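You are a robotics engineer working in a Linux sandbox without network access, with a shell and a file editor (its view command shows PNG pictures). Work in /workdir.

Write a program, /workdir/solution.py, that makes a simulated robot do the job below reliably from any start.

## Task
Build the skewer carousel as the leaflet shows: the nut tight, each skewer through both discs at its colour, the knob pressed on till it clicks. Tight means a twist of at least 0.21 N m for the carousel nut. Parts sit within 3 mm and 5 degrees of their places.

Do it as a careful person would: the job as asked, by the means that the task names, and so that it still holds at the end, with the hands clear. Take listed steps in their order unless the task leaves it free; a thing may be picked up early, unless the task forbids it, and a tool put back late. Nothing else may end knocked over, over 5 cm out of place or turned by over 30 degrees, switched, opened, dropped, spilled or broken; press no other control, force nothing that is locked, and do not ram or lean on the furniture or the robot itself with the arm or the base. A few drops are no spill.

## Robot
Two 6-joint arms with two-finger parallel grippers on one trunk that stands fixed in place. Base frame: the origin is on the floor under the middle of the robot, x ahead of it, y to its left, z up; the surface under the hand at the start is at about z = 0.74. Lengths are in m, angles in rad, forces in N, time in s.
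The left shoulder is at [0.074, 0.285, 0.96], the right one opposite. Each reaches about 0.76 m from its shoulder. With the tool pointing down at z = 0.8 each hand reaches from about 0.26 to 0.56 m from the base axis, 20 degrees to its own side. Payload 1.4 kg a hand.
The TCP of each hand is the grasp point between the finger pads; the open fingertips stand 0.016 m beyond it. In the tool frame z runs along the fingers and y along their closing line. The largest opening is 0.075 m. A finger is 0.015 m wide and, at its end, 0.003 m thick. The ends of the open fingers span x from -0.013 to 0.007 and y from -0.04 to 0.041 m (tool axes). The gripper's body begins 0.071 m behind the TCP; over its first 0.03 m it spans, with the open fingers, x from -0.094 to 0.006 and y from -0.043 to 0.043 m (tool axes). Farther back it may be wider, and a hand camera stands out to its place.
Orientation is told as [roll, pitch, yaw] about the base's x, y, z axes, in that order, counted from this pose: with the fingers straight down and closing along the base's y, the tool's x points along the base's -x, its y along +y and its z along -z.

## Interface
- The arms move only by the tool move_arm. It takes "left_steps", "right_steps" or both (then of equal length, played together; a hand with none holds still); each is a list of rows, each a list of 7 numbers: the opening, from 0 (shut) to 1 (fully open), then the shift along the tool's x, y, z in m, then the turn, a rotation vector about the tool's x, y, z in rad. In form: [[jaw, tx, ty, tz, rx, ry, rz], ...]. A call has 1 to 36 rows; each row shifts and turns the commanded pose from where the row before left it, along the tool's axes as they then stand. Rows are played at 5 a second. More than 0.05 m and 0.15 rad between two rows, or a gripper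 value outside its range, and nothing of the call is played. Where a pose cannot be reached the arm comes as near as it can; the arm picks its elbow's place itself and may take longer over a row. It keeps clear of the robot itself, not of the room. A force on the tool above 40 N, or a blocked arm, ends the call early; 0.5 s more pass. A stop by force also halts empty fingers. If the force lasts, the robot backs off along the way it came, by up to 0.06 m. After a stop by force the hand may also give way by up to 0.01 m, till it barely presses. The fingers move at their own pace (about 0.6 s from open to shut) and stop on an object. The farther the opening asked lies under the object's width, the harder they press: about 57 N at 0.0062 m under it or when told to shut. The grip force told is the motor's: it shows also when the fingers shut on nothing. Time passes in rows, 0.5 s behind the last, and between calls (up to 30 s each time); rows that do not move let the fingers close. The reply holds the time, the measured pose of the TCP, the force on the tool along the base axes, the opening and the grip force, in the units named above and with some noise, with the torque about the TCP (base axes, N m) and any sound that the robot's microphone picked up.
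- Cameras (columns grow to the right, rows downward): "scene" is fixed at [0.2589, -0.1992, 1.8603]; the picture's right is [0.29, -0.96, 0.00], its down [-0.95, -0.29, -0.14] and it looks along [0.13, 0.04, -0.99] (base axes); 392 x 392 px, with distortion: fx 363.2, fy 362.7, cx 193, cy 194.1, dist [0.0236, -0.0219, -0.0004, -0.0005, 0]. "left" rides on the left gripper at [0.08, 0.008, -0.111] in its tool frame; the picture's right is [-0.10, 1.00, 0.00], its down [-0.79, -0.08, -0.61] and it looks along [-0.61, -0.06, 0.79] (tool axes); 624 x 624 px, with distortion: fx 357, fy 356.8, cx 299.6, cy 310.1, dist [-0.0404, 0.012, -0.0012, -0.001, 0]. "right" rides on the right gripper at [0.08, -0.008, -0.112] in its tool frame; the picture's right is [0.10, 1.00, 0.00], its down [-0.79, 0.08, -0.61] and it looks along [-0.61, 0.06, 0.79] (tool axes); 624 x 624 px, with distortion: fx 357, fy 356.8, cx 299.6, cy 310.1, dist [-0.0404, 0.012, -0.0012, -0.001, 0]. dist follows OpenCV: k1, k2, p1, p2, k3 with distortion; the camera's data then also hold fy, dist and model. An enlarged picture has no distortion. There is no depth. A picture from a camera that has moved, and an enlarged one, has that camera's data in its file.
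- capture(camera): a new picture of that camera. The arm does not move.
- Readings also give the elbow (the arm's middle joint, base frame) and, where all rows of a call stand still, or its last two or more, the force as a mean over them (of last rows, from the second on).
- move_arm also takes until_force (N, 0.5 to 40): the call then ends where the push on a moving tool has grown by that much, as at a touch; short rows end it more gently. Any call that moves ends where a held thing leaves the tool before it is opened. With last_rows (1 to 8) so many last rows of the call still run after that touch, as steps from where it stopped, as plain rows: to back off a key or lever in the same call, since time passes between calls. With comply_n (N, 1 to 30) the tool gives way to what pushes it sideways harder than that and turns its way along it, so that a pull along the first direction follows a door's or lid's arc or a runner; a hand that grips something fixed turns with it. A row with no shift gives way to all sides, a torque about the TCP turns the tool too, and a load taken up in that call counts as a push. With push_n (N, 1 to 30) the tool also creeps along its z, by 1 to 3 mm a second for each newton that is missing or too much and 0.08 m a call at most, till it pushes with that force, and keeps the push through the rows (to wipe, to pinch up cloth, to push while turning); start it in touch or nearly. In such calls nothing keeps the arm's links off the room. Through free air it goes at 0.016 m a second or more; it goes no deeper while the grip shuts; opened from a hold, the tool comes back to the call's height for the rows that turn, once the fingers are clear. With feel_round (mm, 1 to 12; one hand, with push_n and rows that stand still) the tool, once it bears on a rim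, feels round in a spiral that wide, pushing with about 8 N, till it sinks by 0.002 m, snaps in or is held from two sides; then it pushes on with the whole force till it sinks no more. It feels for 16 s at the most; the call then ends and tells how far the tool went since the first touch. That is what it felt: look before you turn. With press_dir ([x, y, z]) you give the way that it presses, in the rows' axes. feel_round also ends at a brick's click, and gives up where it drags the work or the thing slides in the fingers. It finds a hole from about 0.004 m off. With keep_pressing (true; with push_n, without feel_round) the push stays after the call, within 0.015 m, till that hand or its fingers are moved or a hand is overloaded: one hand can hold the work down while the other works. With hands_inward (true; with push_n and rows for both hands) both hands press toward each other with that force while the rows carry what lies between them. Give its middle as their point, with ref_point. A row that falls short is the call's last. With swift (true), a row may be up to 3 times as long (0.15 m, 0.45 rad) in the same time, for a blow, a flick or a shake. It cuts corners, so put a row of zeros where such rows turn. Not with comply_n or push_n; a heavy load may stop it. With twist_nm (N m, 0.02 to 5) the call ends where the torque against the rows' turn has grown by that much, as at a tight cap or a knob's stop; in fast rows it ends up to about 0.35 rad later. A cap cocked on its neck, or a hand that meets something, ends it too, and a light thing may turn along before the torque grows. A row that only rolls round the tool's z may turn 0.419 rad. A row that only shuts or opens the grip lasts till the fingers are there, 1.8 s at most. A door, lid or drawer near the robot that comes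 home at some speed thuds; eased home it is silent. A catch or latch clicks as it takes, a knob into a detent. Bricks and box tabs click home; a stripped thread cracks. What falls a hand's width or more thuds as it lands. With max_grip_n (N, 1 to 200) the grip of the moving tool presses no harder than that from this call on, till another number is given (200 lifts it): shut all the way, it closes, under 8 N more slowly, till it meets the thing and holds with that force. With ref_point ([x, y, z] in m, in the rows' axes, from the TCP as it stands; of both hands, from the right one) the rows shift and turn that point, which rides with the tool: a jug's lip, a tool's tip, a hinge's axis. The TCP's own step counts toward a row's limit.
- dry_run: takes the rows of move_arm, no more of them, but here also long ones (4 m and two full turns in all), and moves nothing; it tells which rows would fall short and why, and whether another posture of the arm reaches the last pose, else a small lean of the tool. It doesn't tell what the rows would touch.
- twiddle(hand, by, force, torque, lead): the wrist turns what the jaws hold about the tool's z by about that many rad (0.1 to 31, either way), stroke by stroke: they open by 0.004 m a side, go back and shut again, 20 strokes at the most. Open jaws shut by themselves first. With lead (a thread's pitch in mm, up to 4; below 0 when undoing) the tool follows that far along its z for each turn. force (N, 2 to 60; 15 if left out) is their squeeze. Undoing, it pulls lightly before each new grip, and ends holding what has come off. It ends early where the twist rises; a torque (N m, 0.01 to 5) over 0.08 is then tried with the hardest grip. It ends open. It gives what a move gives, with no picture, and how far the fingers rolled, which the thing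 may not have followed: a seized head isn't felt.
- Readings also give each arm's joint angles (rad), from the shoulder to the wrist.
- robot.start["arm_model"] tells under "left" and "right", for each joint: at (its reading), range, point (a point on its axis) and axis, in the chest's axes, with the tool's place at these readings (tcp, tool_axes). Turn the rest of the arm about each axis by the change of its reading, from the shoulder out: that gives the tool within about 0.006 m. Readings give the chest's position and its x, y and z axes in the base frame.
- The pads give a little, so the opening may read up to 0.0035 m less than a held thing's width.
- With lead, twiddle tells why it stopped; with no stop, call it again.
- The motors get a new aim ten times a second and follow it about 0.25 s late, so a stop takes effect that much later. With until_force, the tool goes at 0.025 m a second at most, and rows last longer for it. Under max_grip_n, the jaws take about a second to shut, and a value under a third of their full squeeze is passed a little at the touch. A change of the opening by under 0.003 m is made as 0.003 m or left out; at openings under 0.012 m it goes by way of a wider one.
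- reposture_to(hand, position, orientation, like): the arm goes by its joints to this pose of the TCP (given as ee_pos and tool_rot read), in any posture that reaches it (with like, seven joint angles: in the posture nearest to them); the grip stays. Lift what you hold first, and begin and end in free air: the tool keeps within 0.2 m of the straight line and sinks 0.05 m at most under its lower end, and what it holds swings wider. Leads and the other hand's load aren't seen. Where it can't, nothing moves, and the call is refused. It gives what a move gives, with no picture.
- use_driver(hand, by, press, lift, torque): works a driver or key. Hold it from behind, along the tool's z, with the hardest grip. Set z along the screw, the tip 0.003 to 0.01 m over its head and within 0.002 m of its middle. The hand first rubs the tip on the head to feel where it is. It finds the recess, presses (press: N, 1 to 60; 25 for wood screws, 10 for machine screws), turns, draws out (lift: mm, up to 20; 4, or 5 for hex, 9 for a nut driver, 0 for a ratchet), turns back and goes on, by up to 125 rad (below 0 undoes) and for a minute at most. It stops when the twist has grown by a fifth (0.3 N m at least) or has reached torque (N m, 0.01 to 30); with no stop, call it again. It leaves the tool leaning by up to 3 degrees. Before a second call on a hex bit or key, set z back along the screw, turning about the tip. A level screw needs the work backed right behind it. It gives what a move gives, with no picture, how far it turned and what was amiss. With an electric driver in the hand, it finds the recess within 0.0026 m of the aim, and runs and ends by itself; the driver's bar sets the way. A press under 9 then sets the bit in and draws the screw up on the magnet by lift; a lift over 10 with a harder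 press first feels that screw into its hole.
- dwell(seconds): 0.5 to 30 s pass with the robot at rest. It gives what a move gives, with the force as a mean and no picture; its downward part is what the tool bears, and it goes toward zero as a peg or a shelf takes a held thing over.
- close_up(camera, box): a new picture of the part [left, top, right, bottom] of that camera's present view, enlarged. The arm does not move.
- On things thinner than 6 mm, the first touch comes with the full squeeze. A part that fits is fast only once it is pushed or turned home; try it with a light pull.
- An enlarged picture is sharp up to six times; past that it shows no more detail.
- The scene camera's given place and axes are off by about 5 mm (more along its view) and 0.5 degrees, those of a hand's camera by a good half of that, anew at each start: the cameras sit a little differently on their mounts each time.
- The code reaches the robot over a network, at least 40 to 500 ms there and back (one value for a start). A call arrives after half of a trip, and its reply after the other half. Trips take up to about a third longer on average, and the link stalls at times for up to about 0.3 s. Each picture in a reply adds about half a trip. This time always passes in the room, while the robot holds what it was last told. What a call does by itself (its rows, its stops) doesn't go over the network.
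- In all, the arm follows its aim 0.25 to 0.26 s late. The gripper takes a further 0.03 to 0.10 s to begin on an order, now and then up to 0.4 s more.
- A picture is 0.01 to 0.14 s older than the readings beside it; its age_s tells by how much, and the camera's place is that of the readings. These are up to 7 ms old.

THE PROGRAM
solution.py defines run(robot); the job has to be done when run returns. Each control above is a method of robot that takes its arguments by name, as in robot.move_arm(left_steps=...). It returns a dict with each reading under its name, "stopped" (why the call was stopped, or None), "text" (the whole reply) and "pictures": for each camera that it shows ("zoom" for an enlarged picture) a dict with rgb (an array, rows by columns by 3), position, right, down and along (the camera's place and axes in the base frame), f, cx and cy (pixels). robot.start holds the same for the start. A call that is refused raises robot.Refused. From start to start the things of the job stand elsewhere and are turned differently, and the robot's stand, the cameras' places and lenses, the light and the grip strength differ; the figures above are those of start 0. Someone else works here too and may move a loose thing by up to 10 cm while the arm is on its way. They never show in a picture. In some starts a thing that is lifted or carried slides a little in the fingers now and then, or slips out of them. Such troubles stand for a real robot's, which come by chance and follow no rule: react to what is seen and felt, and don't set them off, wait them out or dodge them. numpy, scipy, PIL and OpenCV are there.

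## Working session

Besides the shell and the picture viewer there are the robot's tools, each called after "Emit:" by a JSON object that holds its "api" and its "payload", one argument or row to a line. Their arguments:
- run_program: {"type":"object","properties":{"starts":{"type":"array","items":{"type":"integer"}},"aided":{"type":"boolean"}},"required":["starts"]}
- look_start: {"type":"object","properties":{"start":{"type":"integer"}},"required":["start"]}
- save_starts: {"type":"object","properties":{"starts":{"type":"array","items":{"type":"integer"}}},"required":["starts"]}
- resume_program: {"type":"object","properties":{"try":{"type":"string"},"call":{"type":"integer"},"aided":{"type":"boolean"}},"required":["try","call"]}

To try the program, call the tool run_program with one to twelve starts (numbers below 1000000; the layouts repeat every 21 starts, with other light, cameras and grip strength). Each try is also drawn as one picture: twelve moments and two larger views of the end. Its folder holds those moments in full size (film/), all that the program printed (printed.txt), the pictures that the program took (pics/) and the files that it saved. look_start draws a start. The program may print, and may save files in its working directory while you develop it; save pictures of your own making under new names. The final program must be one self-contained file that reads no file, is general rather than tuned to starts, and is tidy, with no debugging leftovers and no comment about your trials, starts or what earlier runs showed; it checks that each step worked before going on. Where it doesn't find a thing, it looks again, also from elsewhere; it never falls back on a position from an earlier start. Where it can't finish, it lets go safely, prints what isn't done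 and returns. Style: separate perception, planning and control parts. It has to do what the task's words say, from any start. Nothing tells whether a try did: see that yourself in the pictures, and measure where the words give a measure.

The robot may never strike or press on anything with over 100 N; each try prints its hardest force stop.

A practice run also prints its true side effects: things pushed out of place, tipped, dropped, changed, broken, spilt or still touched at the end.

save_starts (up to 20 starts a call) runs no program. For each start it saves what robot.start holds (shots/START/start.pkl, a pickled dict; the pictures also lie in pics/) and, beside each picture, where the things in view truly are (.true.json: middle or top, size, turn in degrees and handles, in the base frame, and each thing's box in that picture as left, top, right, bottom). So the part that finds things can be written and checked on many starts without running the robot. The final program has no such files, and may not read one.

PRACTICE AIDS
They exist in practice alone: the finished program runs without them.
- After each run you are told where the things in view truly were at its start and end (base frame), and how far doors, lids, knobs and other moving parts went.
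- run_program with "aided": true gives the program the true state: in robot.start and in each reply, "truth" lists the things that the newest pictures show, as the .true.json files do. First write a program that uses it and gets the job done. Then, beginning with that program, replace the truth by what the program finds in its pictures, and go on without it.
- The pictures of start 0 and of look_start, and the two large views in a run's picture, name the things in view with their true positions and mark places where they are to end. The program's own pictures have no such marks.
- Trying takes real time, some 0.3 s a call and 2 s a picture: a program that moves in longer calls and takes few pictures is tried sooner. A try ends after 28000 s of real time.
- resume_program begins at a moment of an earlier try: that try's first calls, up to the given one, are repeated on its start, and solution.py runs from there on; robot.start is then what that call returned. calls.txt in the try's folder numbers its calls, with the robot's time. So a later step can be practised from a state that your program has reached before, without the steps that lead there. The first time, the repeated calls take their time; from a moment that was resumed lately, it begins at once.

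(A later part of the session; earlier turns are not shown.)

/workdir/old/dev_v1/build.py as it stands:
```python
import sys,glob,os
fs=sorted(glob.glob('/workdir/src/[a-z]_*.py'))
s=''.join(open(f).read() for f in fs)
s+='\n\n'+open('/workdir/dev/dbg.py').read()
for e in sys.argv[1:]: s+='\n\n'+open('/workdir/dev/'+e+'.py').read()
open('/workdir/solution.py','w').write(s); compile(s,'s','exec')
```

```bash
cd /workdir; wc -l src/*; cat src/k_handling.py
```

```text
   127 src/a_geometry.py
    74 src/b_arm.py
   335 src/c_fit.py
   170 src/d_parts.py
   174 src/e_map.py
   151 src/f_search.py
   181 src/g_eyes.py
   392 src/h_plan.py
   184 src/i_hand.py
   159 src/j_scout.py
   305 src/k_handling.py
   174 src/l_job.py
  2426 total


# ======================================================================================
# Control: taking parts, passing them on and putting them in
# ======================================================================================

class Handling:
    """Moves parts with both hands, looking and feeling at each step."""

    def __init__(self, world, eyes, hands):
        self.world, self.eyes, self.hands = world, eyes, hands
        self.origin = None

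    @property
    def holder(self):
        return next((hand for hand in self.hands if hand.load is not None), None)

    def sight(self, hand, thing, slack=6 * MM, detail=()):
        """The thing's pose as this hand sees it now. One that is not there leaves the map."""
        if not self.eyes.look(hand, thing, slack, detail):
            self.world.remove(thing)
            raise Trouble(f'the {thing.part.name} is not where it was')
        return self.world.as_seen(thing)

    def grip(self, hand, thing, grasp, in_air=False):
        """Closes a hand on a thing, and returns how the thing then sits in it."""
        def short_of(T, distance):
            return T @ grasp @ shift(z=-distance) if in_air else backed(T @ grasp, [distance])[0]

        hand.opening = jaw_room(thing.part)
        hand.travel(short_of(thing.T, HOVER), alone=not in_air)
        hand.glide(short_of(self.sight(hand, thing, 15 * MM), 25 * MM))
        seen = self.sight(hand, thing)
        hand.settle(short_of(seen, 20 * MM), within=MM)
        blocked = hand.sink(seen @ grasp, 11) > 3 * MM
        if not blocked:
            hand.settle(seen @ grasp, within=MM, tries=2)
            hold = inverse(hand.pose) @ seen
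            hand.set_jaws(0)
            trace(hand, 'shut', seen @ grasp)  # DEBUG
        self.world.remove(thing)
        if blocked or not hand.grips(thing.part):
            raise Trouble(f'the fingers missed the {thing.part.name}')
        middle = apply(hold, apply(grasp, PAD)[2] * UP)
        return pose(turn_onto(hold[:3, 2], hold[:3, 2] * [1, 0, 1]), middle * [1, 0, 1]) @ pose(p=-middle) @ hold

    def lift(self, hand, least=0.0):
        """Raises the held part straight up until it is clear of what it stands in or on."""
        heights = np.arange(0, 0.21, 0.005)
        near = self.world.distance((hand.pose @ hand.hold)[:3, 3] + heights[:, None] * UP) < 12 * MM
        hand.glide(shift(z=max(least, heights[near].max(initial=0) + 5 * MM)) @ hand.pose, step=0.008)

    def pick_up(self, things, destination):
        """Takes one of the things, if possible with a hand and grasp that can also put it in."""
        for goal in (destination, None):
            options = []
            for thing, hand in itertools.product(things, self.hands):
                if not options or min(option[1] for option in options) > 1.5:
                    options.append((*hand.planner.pick(thing, goal), hand, thing))
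            grasp, cost, hand, thing = min(options, key=lambda option: option[1])
            if grasp is not None:
                break
        else:
            self.world.remove(things[0])
            raise Trouble(f'no hand can take the {destination.part.name}')
        print('pick', thing.part.name, hand.side, 'direct' if goal else 'HANDOVER', 'cost %.1f lean %.0f' % (cost, math.atan2(-grasp[2, 0], -grasp[2, 2]) / DEG), 'at', thing.T[:3, 3] / MM, 'tilt %.0f' % (tilt_of(thing.T) / DEG))  # DEBUG
        hand.hold = self.grip(hand, thing, grasp)
        hand.load, self.origin = thing.part, hand.pose @ hand.hold
        self.lift(hand, 0.03)
        self.eyes.look_at_load(hand)
        return hand

    def aim(self, hand, destination):
        """Chooses how to turn the held part for its place; tells whether the hand can put it there."""
        for planner in (hand.planner, hand.planner.lenient()):
            costs = planner.placings(destination, inverse(hand.hold)[None])[0]
            if np.isfinite(costs.min()):
                hand.hold = hand.hold @ inverse(hand.load.turns[costs.argmin()])
                return True
        return False

    def hand_over(self, giver, destination):
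        """Passes the held part to the other hand, in a grasp that suits its place."""
        taker, part = giver.partner, giver.load
        offer, grasp = taker.planner.meeting(giver.planner, part, giver.hold, destination)
        if offer is None:
            self.put_down(giver)
            raise Trouble(f'the {part.name} needs another grasp')
        giver.travel(offer)
        self.eyes.look_at_load(giver)
        thing = Thing(part, giver.pose @ giver.hold)
        self.world.things.append(thing)
        giver.load = None
        try:
            hold = self.grip(taker, thing, grasp, in_air=True)
        finally:
            giver.load = part
            if thing in self.world.things:
                self.world.remove(thing)
        giver.let_go(jaw_room(part))
        taker.load, taker.hold = part, hold
        giver.glide(giver.pose @ shift(z=-HOVER))
        giver.rest()
        self.eyes.look_at_load(taker)
        return taker

    def put_down(self, hand):
        """Sets the held part back where it came from, or on a free spot."""
        part = hand.load
        tool = hand.planner.lenient().setting_down(part, hand.hold, self.origin)
        if tool is None:
            raise Trouble(f'there is no place for the {part.name}')
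        hand.travel(shift(z=HOVER) @ tool)
        hand.settle(shift(z=HOVER - 10 * MM) @ tool, hand.hold[:3, 3])
        hand.sink(tool, 6)
        self.world.things.append(Thing(part, hand.pose @ hand.hold))
        hand.let_go(jaw_room(part))
        hand.glide(backed(hand.pose, [HOVER])[0])

    def pass_gate(self, hand, place, gate, floor, look):
        """Lowers the held part through a narrow point; where it is stopped, tries beside or turned."""
        def tool(height):
            return place @ shift(z=height) @ inverse(hand.hold)

        hold, depth = hand.hold, min(14 * MM, gate.height - floor)
        for correction in gate.corrections(hold):
            hand.hold = hold @ correction
            above = tool(gate.height + 5 * MM)
            hand.sink(above, 10, 5 * MM)
            hand.settle(above, hand.hold[:3, 3])
            trace(hand, 'gate', above)  # DEBUG
            if hand.sink(tool(gate.height - depth), gate.force, 2 * MM) < depth / 2:
                return
            print('BLOCKED at %.1f' % (difference(place, hand.pose @ hand.hold)[2] / MM))  # DEBUG
            hand.glide(above)
            hand.hold = hold
            if look and self.eyes.look_at_load(hand):
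                hold = hand.hold
        raise Trouble(f'the {hand.load.name} does not go in')

    def lower(self, hand, place, destination):
        """Takes a part that is past its gates as far down as the hand can."""
        part = hand.load
        height = hand.planner.release_height(destination, place @ inverse(hand.hold))
        for _ in range(3):
            short = hand.sink(place @ shift(z=height) @ inverse(hand.hold), 8, 5 * MM if part.square else 3 * MM)
            print('release at %.1f planned %.1f seat %.1f' % (difference(place, hand.pose @ hand.hold)[2] / MM, height / MM, part.seat / MM))  # DEBUG
            if height + short < max(height, destination.home) + 5 * MM:
                return
        raise Trouble(f'the {part.name} sticks on its way down')

    def put_in(self, hand, destination):
        """Brings the held part over its place and down; it is still held then."""
        part, foot = destination.part, destination.foot
        hand.travel(foot.T @ destination.place @ shift(z=destination.hover) @ inverse(hand.hold))
        place = self.sight(hand, foot, 12 * MM, destination.detail) @ destination.place
        destination.approached, hand.heard = True, ''
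        if not self.eyes.look_at_load(hand):
            raise Trouble(f'the {part.name} is not seen in the fingers')
        if np.isinf(hand.planner.lenient().placings(destination, inverse(hand.hold)[None])[0, 0]):
            raise Trouble(f'the {part.name} has slid in the fingers')
        try:
            for gate in destination.gates:
                self.pass_gate(hand, place, gate, part.seat, look=gate is destination.gates[0])
            self.lower(hand, place, destination)
        finally:
            self.world.loosen(foot, None, 2 * MM, DEG)

    def press(self, hand):
        """Pushes the held part straight down, harder and harder, until it clicks."""
        aim, before = hand.pose, hand.reading('ft_force')[2]
        for _ in range(20):
            if 'snap' in hand.heard or 'click' in hand.heard:
                return
            if hand.reply['stopped'] and 'as was asked' not in hand.reply['stopped']:
                break
            if hand.reading('ft_force')[2] - before > 32:
                break
            hand.slide(shift(z=hand.pose[2, 3] - aim[2, 3] - 2.5 * MM) @ aim, step=1.3 * MM)
            trace(hand, 'press', aim)  # DEBUG
        raise Trouble(f'the {hand.load.name} does not click')

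    def leave(self, hand, opening):
        """Opens the fingers and draws them back."""
        hand.let_go(opening)
        hand.glide(hand.pose @ RETREAT)

    def haul(self, foot, goal):
        """Slides the foot over the table by its shaft."""
        opening = 0.05 if foot.riders else 0.04
        grasp, _, hand = min(((*hand.planner.hauling(foot, goal, opening), hand) for hand in self.hands),
                             key=lambda option: option[1])
        if grasp is None:
            return
        print('haul', hand.side, foot.T[:2, 3] / MM, goal[:2, 3] / MM)  # DEBUG
        hand.opening = opening
        hand.travel(foot.T @ grasp @ RETREAT)
        seen = self.sight(hand, foot, 12 * MM)
        hand.settle(seen @ grasp @ shift(z=-0.035), within=2 * MM)
        hand.glide(seen @ grasp)
        hand.settle(seen @ grasp, within=1.5 * MM, tries=2)
        hand.set_jaws(0)
        hold = inverse(hand.pose) @ seen
        try:
            if hand.reading('finger_gap') < 6 * MM:
                raise Trouble('the fingers missed the shaft')
            for share in (0.3, 0.6, 1.0):
                hand.glide(shift(*share * (goal - seen)[:2, 3]) @ seen @ inverse(hold), step=0.006)
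                trace(hand, 'haul', shift(*share * (goal - seen)[:2, 3]) @ seen @ inverse(hold))  # DEBUG
        finally:
            T = hand.pose @ hold
            self.world.loosen(foot, upright([*T[:2, 3], TABLE], yaw_of(T)), 5 * MM, 3 * DEG)
        self.leave(hand, opening)
        self.sight(hand, foot, 12 * MM, FOOT.detail)

    def come_free(self):
        """Takes both hands off whatever they touch; a part that is still held stays in the fingers."""
        for hand in sorted(self.hands, key=lambda hand: hand.load is not None):
            hand.relax()
            if hand.load is not None and hand.grips(hand.load):
                self.lift(hand)
                continue
            if hand.load is not None:
                self.world.traces[hand.load] = hand.pose[:3, 3]
            if hand.load is not None or hand.opening == 0:
                hand.let_go(min(hand.reading('finger_gap') + 14 * MM, FULL_OPENING))
            if gap(hand.pose, hand.planner.rest()) > 0.03:
                ways = np.array([hand.pose @ RETREAT, backed(hand.pose, [0.04])[0], hand.pose])
                q = hand.linkage.joints(ways)
                ways, q = ways[hand.linkage.margin(q) > -0.02], q[hand.linkage.margin(q) > -0.02]
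                room = hand.planner.beside(hand.partner.solids()).room(q, hand.opening)
                hand.slide(ways[np.minimum(room, 0.01).argmax()])


class Screwing:
    """Runs the nut down its thread, stroke by stroke, and tightens it."""

    SEATED, TIGHT = 0.15, 0.3
    MOST_TURNS = 9

    def __init__(self, hand, axis, grasp, span, height):
        self.hand, self.axis, self.grasp, self.span, self.height = hand, axis, grasp, span, height
        self.idle = []

    def tool(self, angle, drop=0.0):
        return self.axis @ upright((self.height - drop) * UP, -angle) @ self.grasp

    def angle(self):
        """How far the hand has turned from the beginning of its stroke."""
        return self.span / 2 + wrap(yaw_of(self.tool(0) @ inverse(self.hand.pose)) - self.span / 2)

    def twist(self):
        """The torque about the shaft, less what the readings show while the nut runs free."""
        hand = self.hand
        lever = hand.pose[:3, 3] - self.axis[:3, 3]
        torque = hand.reading('ft_torque')[2] + np.cross(lever, hand.reading('ft_force'))[2]
        return torque - (np.median(self.idle) if self.idle else 0.0)

    def turn(self, by, pace, **options):
        """Turns the held nut on; tells whether the twist ended that."""
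        start = self.angle()
        angles = np.linspace(start, min(start + by, self.span), 2 + int(by / pace))[1:]
        poses = np.array([self.tool(a, (a - start) * PITCH / math.tau) for a in angles])
        stopped = self.hand.follow(self.hand.linkage.joints(poses), **options)
        if stopped and 'torque' not in stopped:
            raise Trouble(stopped)
        self.height = max(NUT.seat, self.height - (self.angle() - start) * PITCH / math.tau)
        trace(self.hand, 'turn %.0f h %.1f twist %.2f' % (self.angle() / DEG, self.height / MM, self.twist()), self.tool(self.angle()))  # DEBUG
        return bool(stopped)

    def take_hold(self):
        hand = self.hand
        hand.settle(self.tool(0, 0.5 * MM), within=1.2 * MM, tries=2)
        hand.set_jaws(0)
        if not hand.grips(NUT):
            raise Trouble('the fingers missed the nut')

    def swing_back(self):
        hand = self.hand
        hand.let_go(jaw_room(NUT))
        angles = np.linspace(self.angle(), 0, 2 + int(abs(self.angle()) / 0.13))[1:]
        stopped = hand.follow(hand.linkage.joints(np.array([self.tool(a) for a in angles])))
        if stopped:
            raise Trouble(stopped)

    def run(self):
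        """Returns the twist that the nut got; the hand still holds it then."""
        seated = False
        for _ in range(int(self.MOST_TURNS * math.tau / self.span)):
            self.take_hold()
            if not seated:
                pace = 0.13 if self.height > NUT.seat + 1.5 * MM else 0.07
                seated = self.turn(self.span, pace, twist_nm=self.SEATED)
                if not seated:
                    self.idle.append(self.twist() + (np.median(self.idle) if self.idle else 0.0))
            elif self.turn(min(self.span, 45 * DEG), 0.02, twist_nm=self.TIGHT):
                for _ in range(4):
                    if self.twist() < self.TIGHT:
                        self.turn(3 * DEG, 0.03)
                if self.twist() > self.TIGHT - 0.04:
                    return self.twist()
            else:
                seated = self.twist() > self.SEATED
            self.swing_back()
        raise Trouble('the nut does not get tight')
```

```bash
cd /workdir; cat src/l_job.py; cat dev/build.py; cat dev/dbg.py; cat dev/ed.py
```

```text
# ======================================================================================
# The job
# ======================================================================================

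class Job:
    """The leaflet's steps; each is checked, and tried again where it went wrong."""

    ATTEMPTS = 7

    def __init__(self, robot):
        self.robot, self.world = robot, Map(robot.start)
        self.hands = left, right = [Hand(robot, side, self.world) for side in ('left', 'right')]
        left.partner, right.partner = right, left
        self.foot = Thing(FOOT, level=TABLE)
        self.eyes = Eyes(robot, self.world)
        self.scout = Scout(self.world, self.eyes, self.hands, self.foot)
        self.handling = Handling(self.world, self.eyes, self.hands)
        self.destination, self.lower_yaw, self.done = None, 0.0, 0

    def steps(self):
        return ([('find the parts', self.survey)]
                + [(f'put the {part.name} on', self.install, part) for part in STACK + [NUT]]
                + [('tighten the nut', self.tighten), ('find the holes', self.find_holes)]
                + [(f'put {part.name} {k + 1} in', self.install, part) for part in SKEWERS for k in range(4)]
                + [('press the knob on', self.install, KNOB)])

    def survey(self):
        self.world.floor = BOARD + STUD_TOP
        for hand in self.hands:
            hand.rest()
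            self.eyes.check_fingers(hand)
        self.scout.find([FOOT] + KIT)
        self.scout.need(FOOT)

    def fetch_foot(self):
        """Makes sure that the foot is in the map, and within easy reach of both arms."""
        self.scout.need(FOOT)
        if self.handling.holder is None:
            goal = handy_spot(self.world, self.foot, np.array([hand.linkage.base for hand in self.hands]))
            if goal is not None:
                self.handling.haul(self.foot, goal)

    def place_for(self, part):
        """The shaft; or, for a skewer, the farthest free hole of its colour."""
        if part not in SKEWERS:
            return np.eye(4)
        places = [skewer_place(hole, self.lower_yaw) for hole in range(SKEWERS.index(part), 8, 2)]
        free = [P for P in places if all(norm((P - T)[:2, 3]) > 0.02 for _, T in self.foot.riders)]
        return max(free, key=lambda P: (self.foot.T @ P)[0, 3])

    def inspect(self, part, place, rise, hand=None):
        """Where a part sits on the foot, as seen by this hand or else from two other sides; None if not there."""
        for bearing in ([None] if hand else []) + [-30 * DEG, 30 * DEG]:
            if bearing is not None:
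                middle = apply(self.foot.T @ place, UP * (rise + part.shape.height) / 2)
                hand = self.scout.face(middle, bearing, distance=0.24)
            self.handling.sight(hand, self.foot, 8 * MM)
            T = self.eyes.look_at_rider(hand, self.foot, part, place, min(rise, 8 * MM) if bearing is None else rise)
            if T is not None:
                return T
        return None

    def confirm(self, destination, hand=None):
        """Looks whether the part has gone to its place, and enters in the map where it is."""
        part, home, riders = destination.part, destination.home, self.foot.riders
        self.foot.set_riders(riders + [(part, destination.place @ shift(z=home))])
        try:
            T = self.inspect(part, destination.place @ shift(z=home), destination.entry - home, hand)
        finally:
            self.foot.set_riders(riders)
        destination.approached = False
        if T is None:
            raise Trouble(f'the {part.name} is not at its place')
        height = difference(destination.place, T)[2]
        if height > home + (8 if part is NUT else 2.5) * MM:
            self.world.things.append(Thing(part, self.foot.T @ T))
            raise Trouble(f'the {part.name} sits too high')
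        self.foot.set_riders(riders + [(part, destination.place @ shift(z=height if part is NUT else home))])

    def install(self, part):
        handling, hand = self.handling, None
        self.fetch_foot()
        destination = self.destination = self.destination or Destination(part, self.foot, self.place_for(part))
        if handling.holder is not None or not destination.approached:
            hand = handling.holder or handling.pick_up(self.scout.need(part), destination)
            if not handling.aim(hand, destination):
                hand = handling.hand_over(hand, destination)
                if not handling.aim(hand, destination):
                    raise Trouble(f'the {part.name} sits badly in the fingers')
            handling.put_in(hand, destination)
            if part is KNOB:
                handling.press(hand)
            handling.leave(hand, jaw_room(part))
        self.confirm(destination, hand)
        self.destination = None

    def measure_nut(self, hand=None):
        """Finds how high the nut sits."""
        T = self.inspect(NUT, shift(z=NUT.seat), THREAD_TOP + 8 * MM - NUT.seat, hand)
        if T is None:
            raise Trouble('the nut is not seen on the shaft')
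        self.foot.set_riders(self.foot.riders[:-1] + [(NUT, shift(z=T[2, 3]))])
        return T[2, 3]

    def tighten(self):
        self.fetch_foot()
        seat = self.foot.T @ shift(z=NUT.seat)
        grasp, span, cost, hand = min(((*hand.planner.sweep(seat), hand) for hand in self.hands), key=lambda o: o[2])
        if np.isinf(cost):
            raise Trouble('no hand can turn the nut')
        print('sweep', hand.side, 'span %.0f lean %.0f cost %.1f' % (span / DEG, math.atan2(-grasp[2, 0], -grasp[2, 2]) / DEG, cost))  # DEBUG
        hand.opening = jaw_room(NUT)
        hand.travel(seat @ pose(rot_z(-span / 2)) @ grasp @ RETREAT)
        seen = self.handling.sight(hand, self.foot, 8 * MM, FOOT.detail)
        T = self.eyes.look_at_rider(hand, self.foot, NUT, shift(z=NUT.seat), THREAD_TOP + 8 * MM - NUT.seat)
        screwing = Screwing(hand, seen, grasp, span, (self.foot.riders[-1][1] if T is None else T)[2, 3])
        hand.settle(screwing.tool(span / 2) @ shift(z=-0.025), within=1.5 * MM)
        hand.glide(screwing.tool(span / 2))
        try:
            screwing.swing_back()
            twist = screwing.run()
        finally:
            self.foot.set_riders(self.foot.riders[:-1] + [(NUT, shift(z=screwing.height))])
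            self.world.loosen(self.foot, None, 2 * MM, 3 * DEG)
        self.handling.leave(hand, jaw_room(NUT))
        if self.measure_nut(hand) > NUT.seat + 2.5 * MM:
            raise Trouble('the nut binds above its seat')
        print(f'The nut is tight: {twist:.2f} N m.')

    def find_holes(self):
        """Measures how the lower disc is turned against the upper one."""
        self.scout.need(FOOT)
        T = self.inspect(SILVER_DISC, shift(z=SILVER_DISC.seat), 0.0)
        self.lower_yaw = 0.0 if T is None else yaw_of(T)

    def attempt(self, name, step, *arguments):
        """Tells whether the step could be done."""
        for k in range(self.ATTEMPTS):
            try:
                if k:
                    self.handling.come_free()
                if k in (3, 5) and self.handling.holder is not None:
                    self.destination.approached = False
                    self.handling.put_down(self.handling.holder)
                step(*arguments)
                return True
            except (Trouble, self.robot.Refused) as trouble:
                print(f'Trouble at "{name}": {trouble}')
                failed(self)  # DEBUG
        return False

    def withdraw(self):
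        """Sets down what is still held and takes both hands away."""
        if self.handling.holder is not None:
            self.handling.put_down(self.handling.holder)
        for hand in sorted(self.hands, key=lambda hand: -gap(hand.pose, hand.planner.rest())):
            hand.rest()

    def run(self):
        steps = self.steps()
        while self.done < len(steps) and self.attempt(*steps[self.done]):
            self.done += 1
            progress(self, steps[self.done - 1][0])  # DEBUG
        if self.done < len(steps):
            self.attempt('come free', self.handling.come_free)
        self.attempt('withdraw', self.withdraw)
        left = [step[0] for step in steps[self.done:]]
        print('Not done: ' + '; '.join(left) if left else 'The carousel is built.')


def run(robot):
    Job(robot).run()
import sys,glob,os,re
s=''.join(open(f).read() for f in sorted(glob.glob('/workdir/src/[a-z]_*.py')))
if sys.argv[1:]==['final']: s=''.join(l for l in s.splitlines(True) if '# DEBUG' not in l)
else: s+='\n\n'+open('/workdir/dev/dbg.py').read()+'\n'+'\n'.join(sys.argv[1:])+'\n'
compile(s,'s','exec'); open('/workdir/solution.py','w').write(s)
import sys,pickle,os,time,traceback,builtins; sys.path.insert(0,'/workdir/dev')
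from viz import *
np.set_printoptions(precision=1,suppress=True,linewidth=200)
_n=[0]; _seen={}; _t0=time.time(); _log=[None]; STOP_AT=None; MAX_FAILS=12; _fails=[0]
def print(*a):
    if __name__=='__main__' and not os.path.exists('solution.py') or os.getcwd()=='/workdir': return builtins.print(*a)
    if _log[0] is None: _log[0]=open('log.txt','w')
    builtins.print(*a,file=_log[0],flush=True)
def truths(L,name): return [t for t in L if name.split()[-1] in t['name'] and name.split()[0] in t['name']]
def debug(eyes,pictures,shape,fit,label,change=None):
    picture=pictures[0]; _n[0]+=1; W=eyes.camera(picture)@fit.T; mid=apply(W,[0,0,shape.height/2]); s=''
    T=truths(picture.truth,label.split(' ',1)[1])
    if T:
        t=min(T,key=lambda t:norm(mid-t['centre'])); s='err %s yaw %.1f true tilt %d'%((mid-t['centre'])*1000,wrap(yaw_of(W)/DEG-t['yaw'],90),t['tilt'])
    else: s='at %s'%(mid*1000)
    if change is not None: s+=' change %s %s'%(change[:3]*1000,change[3:]/DEG)
    print('  [%d c%d %s] %s %.2f tilt %.1f %s'%(_n[0],getattr(eyes.robot,'n',0),picture.side[0],label,fit.score,tilt_of(W)/DEG,s))
    ims=[]
    for picture in pictures:
        im=bright(picture.rgb); scr=[(b,inverse(eyes.world.calibrations[picture.side].lens)) for b in hand_blocks(picture.opening)]
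        draw(im,Outline(picture,shape,fit.T,scr,pitch=11).pixels); ims.append(im)
    im=ims[0]
    if len(ims)>1: im[:260,-260:]=cv2.resize(ims[1],(260,260),interpolation=cv2.INTER_AREA)
    cv2.putText(im,'%d %s %.2f'%(_n[0],label,fit.score),(5,615),0,.9,(0,255,255),2)
    os.makedirs('dbg',exist_ok=True); cv2.imwrite('dbg/%03d.jpg'%_n[0],im)
    if not label.startswith(('first','found')): pickle.dump((label,shape.__dict__|{'covers':[]},fit.T,[{k:v for k,v in slim(p,eyes).items() if k not in('clear',)}|{'rgb':cv2.imencode('.jpg',p.rgb,[1,96])[1]} for p in pictures]),open('dbg/%03d.pkl'%_n[0],'wb'))
def trace(hand,label,goal):
    p=apply(hand.pose,PAD)-apply(goal,PAD); r=hand.reply
    print('    c%d %s %s off %s rot %.1f F %s Mz %.2f gap %.1f%s'%(hand.robot.n,hand.side[0],label,p*1000,norm(difference(goal,hand.pose)[3:])/DEG,np.array(hand.reading('ft_force')),hand.reading('ft_torque')[2],hand.reading('finger_gap')*1000,' STOP' if r['stopped'] else ''))
def progress(job,name):
    print('DONE',job.done,name,'call',job.robot.n,'t=%.0f real %.0f'%(max(h.reply['clock'] for h in job.hands),time.time()-_t0))
    if job.done==1: pickle.dump(([slim(p,job.eyes) for p in job.scout.glances],list(_seen.values())),open('glances.pkl','wb'))
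    job.scout.glances=[]; job.scout.views=None
    checkpoint(job.robot,job.done,job)
    if job.done==STOP_AT: raise Stop
class Stop(Exception): pass
def failed(job):
    print('   at call',job.robot.n,' < '.join(f.name for f in traceback.extract_tb(sys.exc_info()[2])[::-1])); _fails[0]+=1
    if _fails[0]>=MAX_FAILS: raise Stop
def slim(p,eyes):
    d={k:v for k,v in p.__dict__.items() if k not in('_tones','partner','load')}; d['guess']=eyes.camera(p); d['lens']=eyes.world.calibrations[p.side].lens; return d
def keep(kind,name,hint,pictures,eyes):
    if name in('knob','nut'): os.makedirs('keep',exist_ok=True); pickle.dump((name,hint,[slim(p,eyes) for p in pictures]),open('keep/%s_%03d.pkl'%(kind,_n[0]),'wb'))
class Counted:
    def __init__(s,robot,n=0): s._r=robot; s.n=n; s.start=robot.start; s.Refused=robot.Refused
    def __getattr__(s,name):
        f=getattr(s._r,name)
        def call(**kw):
            s.n+=1; r=f(**kw)
            for t in r.get('truth',[]): _seen[t['name'] if 'skewer' not in t['name'] or 'disc' in t['name'] else (t['name'],round(t['centre'][0],2))]=t
            if r.get('heard'): print('   HEARD',r['heard'],'at call',s.n,'t=%.0f'%r['clock'])
            L=[l for l in r.get('text','').split('\n') if l and not l.startswith(('left_','right_','left joints','right joints','chest','clock','truth','heard','stops so far')) and 'as was asked' not in l and 'torque grew' not in l]
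            if L and name not in('close_up','capture'): print('   TEXT call',s.n,' | '.join(L)[:300])
            return r
        return call
def _named(): return {v.name:v for v in globals().values() if isinstance(v,Part)}
def checkpoint(robot,name,state):
    class P(pickle.Pickler):
        def persistent_id(s,o):
            if isinstance(o,Counted): return ('robot',)
            if isinstance(o,Part): return ('part',o.name)
            if isinstance(o,Overview): return ('none',)
            if isinstance(o,Shape):
                for p in _named().values():
                    if p.shape is o: return ('shape',p.name)
                    if p.shown is o: return ('shown',p.name)
            if isinstance(o,type) and globals().get(o.__name__) is o: return ('class',o.__name__)
        def reducer_override(s,o):
            if isinstance(o,Picture): o._tones={}
            return NotImplemented
    for h in state.hands: h.reply={k:v for k,v in h.reply.items() if k!='pictures'}
    P(open('cp_%s.pkl'%name,'wb')).dump((robot.n,state))
def restore(robot,run,name):
    robot=Counted(robot) if robot else None
    class U(pickle.Unpickler):
        def persistent_load(s,p): return robot if p[0]=='robot' else None if p[0]=='none' else _named()[p[1]] if p[0]=='part' else getattr(_named()[p[1]],p[0]) if p[0] in('shape','shown') else globals()[p[1]]
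    n,state=U(open(rundir(run)+'/cp_%s.pkl'%name,'rb')).load()
    if robot: robot.n=n
    state.foot.set_riders(state.foot.riders)
    return state
RESUME=None
def run(robot):
    job=restore(robot,*RESUME) if RESUME else Job(Counted(robot))
    try: job.run()
    except Stop: print('STOPPED')
    except Exception: print(traceback.format_exc())
    builtins.print('steps done',job.done,'fails',_fails[0],'calls',job.robot.n,'real %.0f cpu %.0f MB %.0f'%(time.time()-_t0,time.process_time(),__import__('resource').getrusage(0).ru_maxrss/1000))
def sub(f,a,b,n=1):
    f='/workdir/src/'+f+'.py' if '/' not in f else f
    s=open(f).read(); assert s.count(a)>=1,(f,a); assert n!=1 or s.count(a)==1,(f,'many',a); open(f,'w').write(s.replace(a,b))
def between(f,a,b,new):
    f='/workdir/src/'+f+'.py'; s=open(f).read(); i=s.index(a); j=s.index(b,i) if b else len(s); open(f,'w').write(s[:i]+new+s[j:])
```

```bash
cd /workdir; cat src/h_plan.py
```

```text
# ======================================================================================
# Planning: room for the hand, viewpoints, grasps and routes
# ======================================================================================

HOVER = 60 * MM
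RETREAT = shift(z=-45 * MM)


def jaw_room(part):
    """The opening with which the fingers pass a part."""
    return 2 * part.band[0] + 14 * MM


def grasps(part):
    """Tool poses, in the part's frame, that have its axis across the pads; and what each shallow one costs."""
    _, bottom, top = part.band
    poses, costs = [], []
    for lean in np.arange(-60 if part.flat else -175, 61 if part.flat else 181, 5) * DEG:
        sine, cosine = math.sin(lean), math.cos(lean)
        drop = 5 * MM * abs(cosine) + max(4.5 * MM * sine, -9 * MM * sine)
        for rise in (0, 2.5 * MM, 5 * MM):
            depth = min(top - bottom - 2.2 * MM - drop, 12 * MM) - rise
            if depth > 0.5 * MM:
                T = tool_pose((top - depth if cosine > -0.01 else bottom + depth) * UP, 0, lean) @ pose(p=-PAD)
                poses += [pose(rot_z(yaw * DEG)) @ T for yaw in range(0, 360, 10)]
                costs += [rise / (3 * MM)] * 36
    return np.array(poses), np.array(costs)


def raised(poses, lifts):
    """Each pose at each of these heights above itself, along a new axis."""
    return np.array([shift(z=lift) for lift in lifts]) @ np.asarray(poses)[..., None, :, :]


def backed(poses, lifts):
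    """The same, but square to the closing line, so that the open fingers stay beside what is between them."""
    closing = np.asarray(poses)[..., :3, 1]
    run = raised(poses, np.zeros(len(lifts)))
    run[..., :3, 3] += unit(UP - closing * closing[..., 2:])[..., None, :] * np.array(lifts)[:, None]
    return run


def hand_points(poses, opening):
    """Points that fill the hand at these poses, and the room that each of them needs."""
    centres, radii = hand_balls(opening)
    need = radii + np.interp(-centres[:, 2], [-0.01, 0.02, 0.07], [1 * MM, 3 * MM, 6 * MM])
    return centres @ np.swapaxes(poses[..., :3, :3], -1, -2) + poses[..., None, :3, 3], need


def cheapest(bounds, exact, batch=40):
    """Index and cost of the cheapest choice, or None; exact(indices) is asked only where the bounds leave hope."""
    order = np.argsort(bounds)[:np.isfinite(bounds).sum()]
    choice, least = None, np.inf
    for first in range(0, len(order), batch):
        indices = order[first:first + batch]
        if bounds[indices[0]] > least - 0.5:
            break
        costs = exact(indices)
        if costs.min() < least:
            choice, least = indices[costs.argmin()], costs.min()
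    return choice, least


class Gate:
    """A height at which a part may be stopped on its way down, and the step in which to feel for the way."""

    OFFSETS = np.array([(0, 0), (0, 0), (1, 0), (-1, 0), (0, 1), (0, -1), (1, 1), (-1, 1), (-1, -1), (1, -1),
                        (2, 0), (-2, 0)])

    def __init__(self, height, force, aside=0.0, yaw=0.0):
        self.height, self.force, self.aside, self.yaw = height, force, aside, yaw

    def corrections(self, hold):
        """Errors that the hold may have, the likeliest first. A long part swings about the pads."""
        if self.yaw:
            return [pose(rot_z(k * self.yaw)) for k in (0, 1, -1, 2, -2, 3, -3, 0)]
        closing, pad = hold[1, :3], apply(inverse(hold), PAD)
        offsets = self.aside * self.OFFSETS @ [np.cross(closing, UP), closing]
        if norm(pad) < 0.07:
            return [pose(p=offset) for offset in offsets]
        return [pose(turn_onto(-pad, offset - pad), pad) @ pose(p=-pad) for offset in offsets]


class Destination:
    """Where a part is to go: down the z axis of a place on the foot.

    home: how low it goes there. deep: how low the hand has to bring it at the least. lean: how the fingers had best lean there.
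    approached: whether the part has been brought over it since it was last looked for there.
    """

    def __init__(self, part, foot, place=np.eye(4)):
        self.part, self.foot, self.place, self.approached = part, foot, place, False
        if part in SKEWERS:
            self.gates = [Gate(UPPER_HOLES, 6, aside=2 * MM), Gate(LOWER_HOLES, 6, aside=3 * MM)]
            self.deep, self.lean = part.seat + 6 * MM, 30 * DEG
        elif part.square:
            self.gates = [Gate(STUD_TOP, 6, aside=2.5 * MM), Gate(BAR_TOP, 9, yaw=3 * DEG)]
            self.deep = max(part.seat, 0.141 - part.shape.height)
            self.lean = (50 if part.seat < LOWER_HOLES else 38) * DEG
        else:
            self.gates = [Gate(STUD_TOP, 6, aside=1.2 * MM)]
            self.deep, self.lean = max(part.seat, THREAD_TOP), 25 * DEG
        self.entry, self.home = self.gates[0].height, THREAD_TOP if part is NUT else part.seat
        self.hover = self.entry + 22 * MM
        self.detail = apply(place, ring(0.02, self.entry, 4)) if part in SKEWERS else FOOT.detail

    def runs(self, tools):
        """The tool poses that put the part in, for each grasp and each turn of the part."""
        goals = self.foot.T @ self.place @ self.part.turns
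        run = raised(goals @ tools[:, None], (self.deep, self.entry + 4 * MM, self.hover))
        return np.concatenate([run, run[..., :1, :, :] @ RETREAT], -3)

    def costs(self, runs):
        tool = runs[..., 0, :, :]
        return np.abs(np.arctan2(-tool[..., 2, 0], -tool[..., 2, 2]) - self.lean) / (12 * DEG)


def skewer_place(hole, lower_yaw):
    """The line through one of the eight upper holes and its mate in a lower disc that is turned a little."""
    upper = rot_z(hole * QUARTER / 2) @ [HOLE_CIRCLE, 0, UPPER_HOLES]
    lower = rot_z(hole * QUARTER / 2 + lower_yaw) @ [HOLE_CIRCLE, 0, LOWER_HOLES]
    return pose(turn_onto(UP, upper - lower), upper) @ shift(z=-UPPER_HOLES)


def handy_spot(world, foot, bases):
    """Where to slide the foot so that both arms can work on it; None if it is as well where it stands."""
    here = foot.T[:3, 3]
    steps = np.array([(x, y, 0) for x in np.arange(-0.26, 0.08, 0.01) for y in np.arange(-0.16, 0.16, 0.01)])
    corners = np.vstack([apply(T, body.corners) for body, T in world.fixtures] + [here - [0.05, 0, 0]])
    steps = steps[here[0] + steps[:, 0] >= max(0.35, corners[:, 0].min() + 0.05)]

    def cost(spots):
        far = norm(spots[..., None, :2] - bases[:, :2], axis=-1)
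        return np.maximum(far - 0.45, 0).sum(-1) + 0.1 * norm(spots - here, axis=-1)

    def passable(indices):
        ways = np.linspace(0, 1, 9)[:, None] * steps[indices, None]
        room = world.distance(here + ways[:, :, None] + ring(FOOT.shape.radius, 4 * MM, 36), skip=foot).min(-1)
        return np.where(room.min(1) >= np.minimum(room[:, 0] - MM, 8 * MM), 100 * cost(here + steps[indices]), np.inf)

    choice, least = cheapest(100 * cost(here + steps), passable)
    return upright(here + steps[choice], yaw_of(foot.T)) if least < 100 * (cost(here) - 0.025) else None


def free_spots(world, part):
    """Upright poses on the boards at which the part has room."""
    spots = np.array([(x, y, BOARD) for x, y in itertools.product(*(np.arange(*span, 0.03) for span in WORK_AREA.T))])
    borne = world.distance(spots[:, None] + ring(part.shape.radius + 0.01, -4 * MM, 8)).max(1) < 0
    clear = world.distance(spots + 0.01 * UP, fixtures=False) > part.shape.radius + 0.03
    return [upright(spot) for spot in spots[borne & clear]]


class Planner:
    """Plans for one arm among the things of the map."""

    TRAVEL_ROOM = 12 * MM

    def __init__(self, world, side):
        self.world, self.calibration = world, world.calibrations[side]
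        self.linkage = self.calibration.linkage
        self.outward = np.sign(self.linkage.base[1])
        self.solids, self.least_margin, self.least_room = [], 0.07, 0.0

    def beside(self, solids):
        """This planner, minding these solids too."""
        other = copy.copy(self)
        other.solids = solids
        return other

    def lenient(self):
        """This planner without its reserves, for a plan that is already under way."""
        other = copy.copy(self)
        other.least_margin, other.least_room = 0.01, -1.5 * MM
        return other

    def from_robot(self, X):
        """Distance of points from the robot's stand, its mast and the bases of both arms."""
        stand = corner_distance(X[..., 0] - 0.155, X[..., 2] - 0.865)
        base = np.hypot(X[..., 0] - self.linkage.base[0], np.abs(X[..., 1]) - abs(self.linkage.base[1]))
        return np.min([stand, norm(X[..., :2], axis=-1) - 0.1, corner_distance(base - 0.065, X[..., 2] - 1.0)], 0)

    def room(self, q, opening, load=None):
        """For each set of joint angles, the room that hand, forearm and load have beyond what they need."""
        T, joints, _ = self.linkage.frames(q)
        X, need = hand_points(T, opening)
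        if load is not None:
            X = np.concatenate([X, load @ np.swapaxes(T[:, :3, :3], 1, 2) + T[:, None, :3, 3]], 1)
            need = np.r_[need, np.zeros(len(load))]
        room = (self.from_robot(X) - need).min(1)
        arm = np.array([[0, 0, 1], [0, 1, 0], [0.2, 0.8, 0], [0.4, 0.6, 0], [0.7, 0.3, 0]]) @ joints[:, 2:5]
        X, need = np.concatenate([X, arm], 1), np.r_[need, np.full(5, 0.05)]
        room = np.minimum(room, (X[..., 2] - self.world.floor - need).min(1))
        for body, P in self.world.bodies() + self.solids:
            near = (gap(T, P) < 0.42) & (room > -0.02)
            if near.any():
                room[near] = np.minimum(room[near], (body.distance(apply(inverse(P), X[near])) - need).min(1))
        return room - self.least_room

    def strain(self, runs):
        """Cost of how near each run of poses takes the joints to their ends; infinite beyond them."""
        q = self.linkage.joints(runs)
        margin = self.linkage.margin(q).min(-1)
        cost = np.maximum(0, 1 - margin / 0.35) ** 2 * 2 + 0.25 * (q[..., 0, 4:] ** 2).sum(-1)
        return np.where(margin > self.least_margin, cost, np.inf)

    def crowding(self, runs, opening):
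        """Cost of how near each run of poses takes the hand to things; infinite where it would touch."""
        cost = np.zeros(len(runs))
        for q in np.swapaxes(self.linkage.joints(runs), 0, 1):
            live = np.isfinite(cost)
            if live.any():
                room = self.room(q[live], opening)
                cost[live] += np.where(room > 0, np.maximum(0, 1 - room / (5 * MM)), np.inf) / runs.shape[1]
        return 2 * cost

    def costs(self, runs, opening):
        cost = self.strain(runs)
        live = np.isfinite(cost)
        cost[live] += self.crowding(runs[live], opening)
        return cost

    def best(self, cost, runs, opening):
        """Index of the cheapest run, and its cost; None where there is none."""
        cost = cost + self.strain(runs)
        return cheapest(cost, lambda k: cost[k] + self.crowding(runs[k], opening))

    def rest(self):
        return self.linkage.tool([self.outward * 1.35, -0.15, 1.75, 1.45, 0, 0])

    def outlooks(self, attempt):
        """Poses from which the camera sees the arm's half of the work area; others at each attempt."""
        aside = (0, -0.25, 0.2)[attempt % 3]
        return [tool_pose(self.linkage.base * [1, 1, 0] + rot_z(self.outward * (swing + aside)) @ [far, 0, high],
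                          self.outward * (0.6 * swing - aside), lean * DEG)
                for swing, far, high, lean in ((0.3, 0.25, 1.03, 5), (0.2, 0.34, 1.08, 25),
                                               (-0.5, 0.36, 1.08, 25), (-0.6, 0.3, 1.03, 5))]

    def viewpoint(self, target, bearing, opening, distance=0.21):
        """A pose from which the camera sees a point, turned by about bearing from the arm's own direction."""
        grid = np.array(list(itertools.product(bearing + np.arange(-2, 3) * 15 * DEG, np.arange(5, 40, 10) * DEG,
                                               np.array([14, 22]) * DEG, distance + np.arange(8) * 0.03)))
        poses, costs = [], []
        for yaw, lean, aside, far in grid:
            T = tool_pose((0, 0, 0), heading(target - self.linkage.base) + yaw, lean)
            T[:3, 3] = target - apply(T @ self.calibration.lens, far * np.array([0, -math.sin(aside), math.cos(aside)]))
            poses.append(T)
            costs.append(abs(yaw - bearing) / (12 * DEG) + abs(lean - 20 * DEG) / (25 * DEG) + far / 0.05)
        poses = np.array(poses)
        eyes = (poses @ self.calibration.lens)[:, :3, 3]
        sights = target + (eyes - target)[:, None] * np.linspace(0.3, 1, 25)[:, None]
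        blocked = self.world.distance(sights).min(1) < 8 * MM
        choice, cost = self.best(np.array(costs) + 4 * blocked, raised(poses, (0, -self.TRAVEL_ROOM)), opening)
        return (None if choice is None else poses[choice]), cost

    def placings(self, destination, tools, exact=True):
        """Costs of putting a part in its place, for each grasp and each turn of the part."""
        runs = destination.runs(tools)
        return destination.costs(runs) + (self.costs(runs, jaw_room(destination.part)) if exact else self.strain(runs))

    def pick(self, thing, destination=None):
        """The best grasp by which a thing can be taken and then put in its place, and its cost."""
        tools, cost = grasps(thing.part)
        runs = backed(thing.T @ tools, (0, 0.012, 0.025, HOVER))
        cost = cost + self.strain(runs) + 8 * runs[:, 0, 2, 1] ** 2
        tools, runs, cost = (array[np.isfinite(cost)] for array in (tools, runs, cost))

        def onward(indices, exact):
            return 0.0 if destination is None else self.placings(destination, tools[indices], exact).min(1)

        def total(indices):
            costs = cost[indices] + self.crowding(runs[indices], jaw_room(thing.part))
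            live = np.isfinite(costs)
            costs[live] += onward(indices[live], True)
            return costs

        choice, least = cheapest(cost + onward(slice(None), False), total, 16)
        return (None if choice is None else tools[choice]), least

    def release_height(self, destination, tool):
        """How low a part can be brought; tool is the pose that would have it at height zero."""
        heights = np.r_[np.arange(destination.deep, destination.part.seat, -2 * MM), destination.part.seat]
        poses = raised(tool, heights)
        free = np.isfinite(self.costs(np.stack([poses, poses @ RETREAT], 1), jaw_room(destination.part)))
        return heights[max(0, np.argmin(np.r_[free, False]) - 1)]

    def setting_down(self, part, hold, origin):
        """A tool pose that has the held part back where it came from, or else upright on a free spot."""
        spots = np.array([origin] + free_spots(self.world, part))
        tools = (spots[:, None] @ part.turns).reshape(-1, 4, 4) @ inverse(hold)
        cost = np.repeat(np.r_[0, np.full(len(spots) - 1, 5.0)], len(part.turns))
        choice, _ = self.best(cost, backed(tools, (0, 0.02, HOVER)), jaw_room(part))
        return None if choice is None else tools[choice]

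    def hauling(self, foot, goal, opening):
        """A grasp on the foot's shaft by which it can be slid to the goal, and its cost."""
        grid = list(itertools.product(np.arange(0.09, 0.175, 0.01), range(4), np.arange(25, 61, 5) * DEG))
        tools = np.array([tool_pose(z * UP, k * QUARTER, lean) @ pose(p=-PAD * [1, 0, 0.3]) for z, k, lean in grid])
        runs = np.stack([tools, tools @ RETREAT], 1)
        cost = np.array(grid)[:, 0] / 0.02 + self.costs(goal @ runs, opening)
        choice, cost = self.best(cost, foot.T @ runs, opening)
        return (None if choice is None else tools[choice]), cost

    def sweep(self, nut):
        """The grasp from which a nut at this pose can be turned far clockwise; how far, and the cost."""
        tools, shallow = grasps(NUT)
        tools = tools[shallow == 0]
        runs = np.concatenate([raised(nut @ tools, (0, THREAD_TOP - NUT.seat)), (nut @ tools @ RETREAT)[:, None]], 1)
        lean = np.arctan2(-tools[:, 2, 0], -tools[:, 2, 2])
        cost = (self.costs(runs, jaw_room(NUT)) + np.abs(lean - 20 * DEG) / (15 * DEG)).reshape(-1, 36)
        steps = np.arange(17)
        means = np.cumsum([np.roll(cost, k, 1).ravel() for k in steps], 0) / (steps[:, None] + 1)
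        totals = (means + 100 / np.maximum(steps[:, None], 1))[4:]
        count, choice = np.unravel_index(totals.argmin(), totals.shape)
        return tools[choice], (count + 4) * 10 * DEG, totals.min()

    def meeting(self, giver, part, hold, destination):
        """How to take a part over from the other arm, given its planner: that arm's pose and this one's grasp."""
        opening, back = jaw_room(part), np.array([shift(z=-d) for d in (0, 0.02, HOVER)])
        tools, cost = grasps(part)
        solids = hand_blocks(opening) + hand_blocks(2 * part.band[0]) + WRIST_AND_CAMERA
        for batch in np.array_split(np.arange(len(tools)), 20):
            X, need = hand_points(hold @ tools[batch], opening)
            room = np.min([(solid.distance(X) - need).min(1) for solid in solids], 0)
            cost[batch] += np.where(room > 0, 2 * np.maximum(0, 1 - room / (8 * MM)), np.inf)
        live = np.flatnonzero(np.isfinite(cost))
        cost[live] += self.placings(destination, tools[live], exact=False).min(1)
        order = np.argsort(cost)[:min(np.isfinite(cost).sum(), 120)]
        tools = tools[order]
        cost = cost[order] + self.placings(destination, tools).min(1)
        offers = np.array([tool_pose(p, -giver.outward * yaw * DEG, lean * DEG) @ pose(rot_z(roll * DEG))
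                           for p in itertools.product((0.3, 0.38), (-0.05, 0.05), (1.02, 1.09))
                           for yaw in range(0, 101, 20) for lean in range(30, 121, 15) for roll in range(-90, 91, 30)])
        effort = giver.strain(offers[:, None] @ back)
        offers, effort = offers[np.isfinite(effort)], effort[np.isfinite(effort)]
        runs = ((offers @ hold)[:, None] @ tools).reshape(-1, 1, 4, 4) @ back
        bounds = (effort[:, None] + cost).ravel() + self.strain(runs)

        def total(k):
            offer = offers[k[0] // len(tools)]
            arm = arm_solids(giver.linkage, giver.linkage.joints(offer), opening)
            return (bounds[k] + self.beside(arm).crowding(runs[k], opening)
                    + giver.crowding((offer @ back)[None], opening))

        choice, _ = cheapest(np.where(bounds < bounds.min(initial=np.inf) + 4, bounds, np.inf), total, 1)
        return (None, None) if choice is None else (offers[choice // len(tools)], tools[choice % len(tools)])

    def leg(self, a, b, step=0.012):
        """Joint angles from a to b, so dense that no point of the hand moves by much more than step."""
        reach = np.array([0.55, 0.55, 0.4, 0.25, 0.2, 0.12])
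        return np.linspace(a, b, 2 + int(norm((b - a) * reach) / step))

    def waypoints(self, start, goal):
        """Poses above and behind both ends of a route, and near the arm's base."""
        found, base = [], self.linkage.base * [1, 1, 0]
        for T in self.linkage.tool(np.array([start, goal])):
            out = unit((T[:3, 3] - base) * [1, 1, 0])
            found += [pose(p=up * UP - back * out) @ T for up, back in ((0.04, 0), (0.1, 0), (0.03, 0.07), (0.1, 0.1))]
            found.append(T @ shift(z=-0.06))
            lean = np.clip(tilt_of(T @ pose(FINGERS_DOWN)), 20 * DEG, 50 * DEG)
            found += [tool_pose(base + far * out + high * UP, heading(out), lean)
                      for far, high in ((0.27, 0.93), (0.3, 1.02), (0.42, 1.0), (0.33, 1.1))]
        q = self.linkage.joints(np.array(found))
        return q[self.linkage.margin(q) > self.least_margin]

    def route(self, start, goal, opening, load=None):
        """Joint angles to pass on the shortest free way from start to goal, or None."""
        nodes = np.vstack([start, goal, self.waypoints(start, goal)])
        room = np.minimum(self.room(nodes, opening, load) - 1 * MM, self.TRAVEL_ROOM)
        lengths = 0.3 * norm(nodes[:, None] - nodes, axis=2) + 0.05
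        cramped = np.r_[False, False, room[2:] < min(self.TRAVEL_ROOM, room[:2].max())]
        lengths[cramped], lengths[:, cramped] = 0, 0
        free = set()
        while True:
            before = dijkstra(lengths, indices=1, return_predecessors=True)[1]
            if before[0] < 0:
                return None
            way = [0]
            while way[-1] != 1:
                way.append(before[way[-1]])
            for a, b in zip(way, way[1:]):
                if (a, b) not in free:
                    leg = self.leg(nodes[a], nodes[b])
                    rise = np.arange(len(leg)) * 1.5 * MM
                    need = np.minimum(self.TRAVEL_ROOM, np.minimum(room[a] + rise, room[b] + rise[::-1]))
                    if (self.room(leg, opening, load) < need).any():
                        lengths[a, b] = lengths[b, a] = 0
                        break
                    free.add((a, b))
            else:
                return nodes[way]
```

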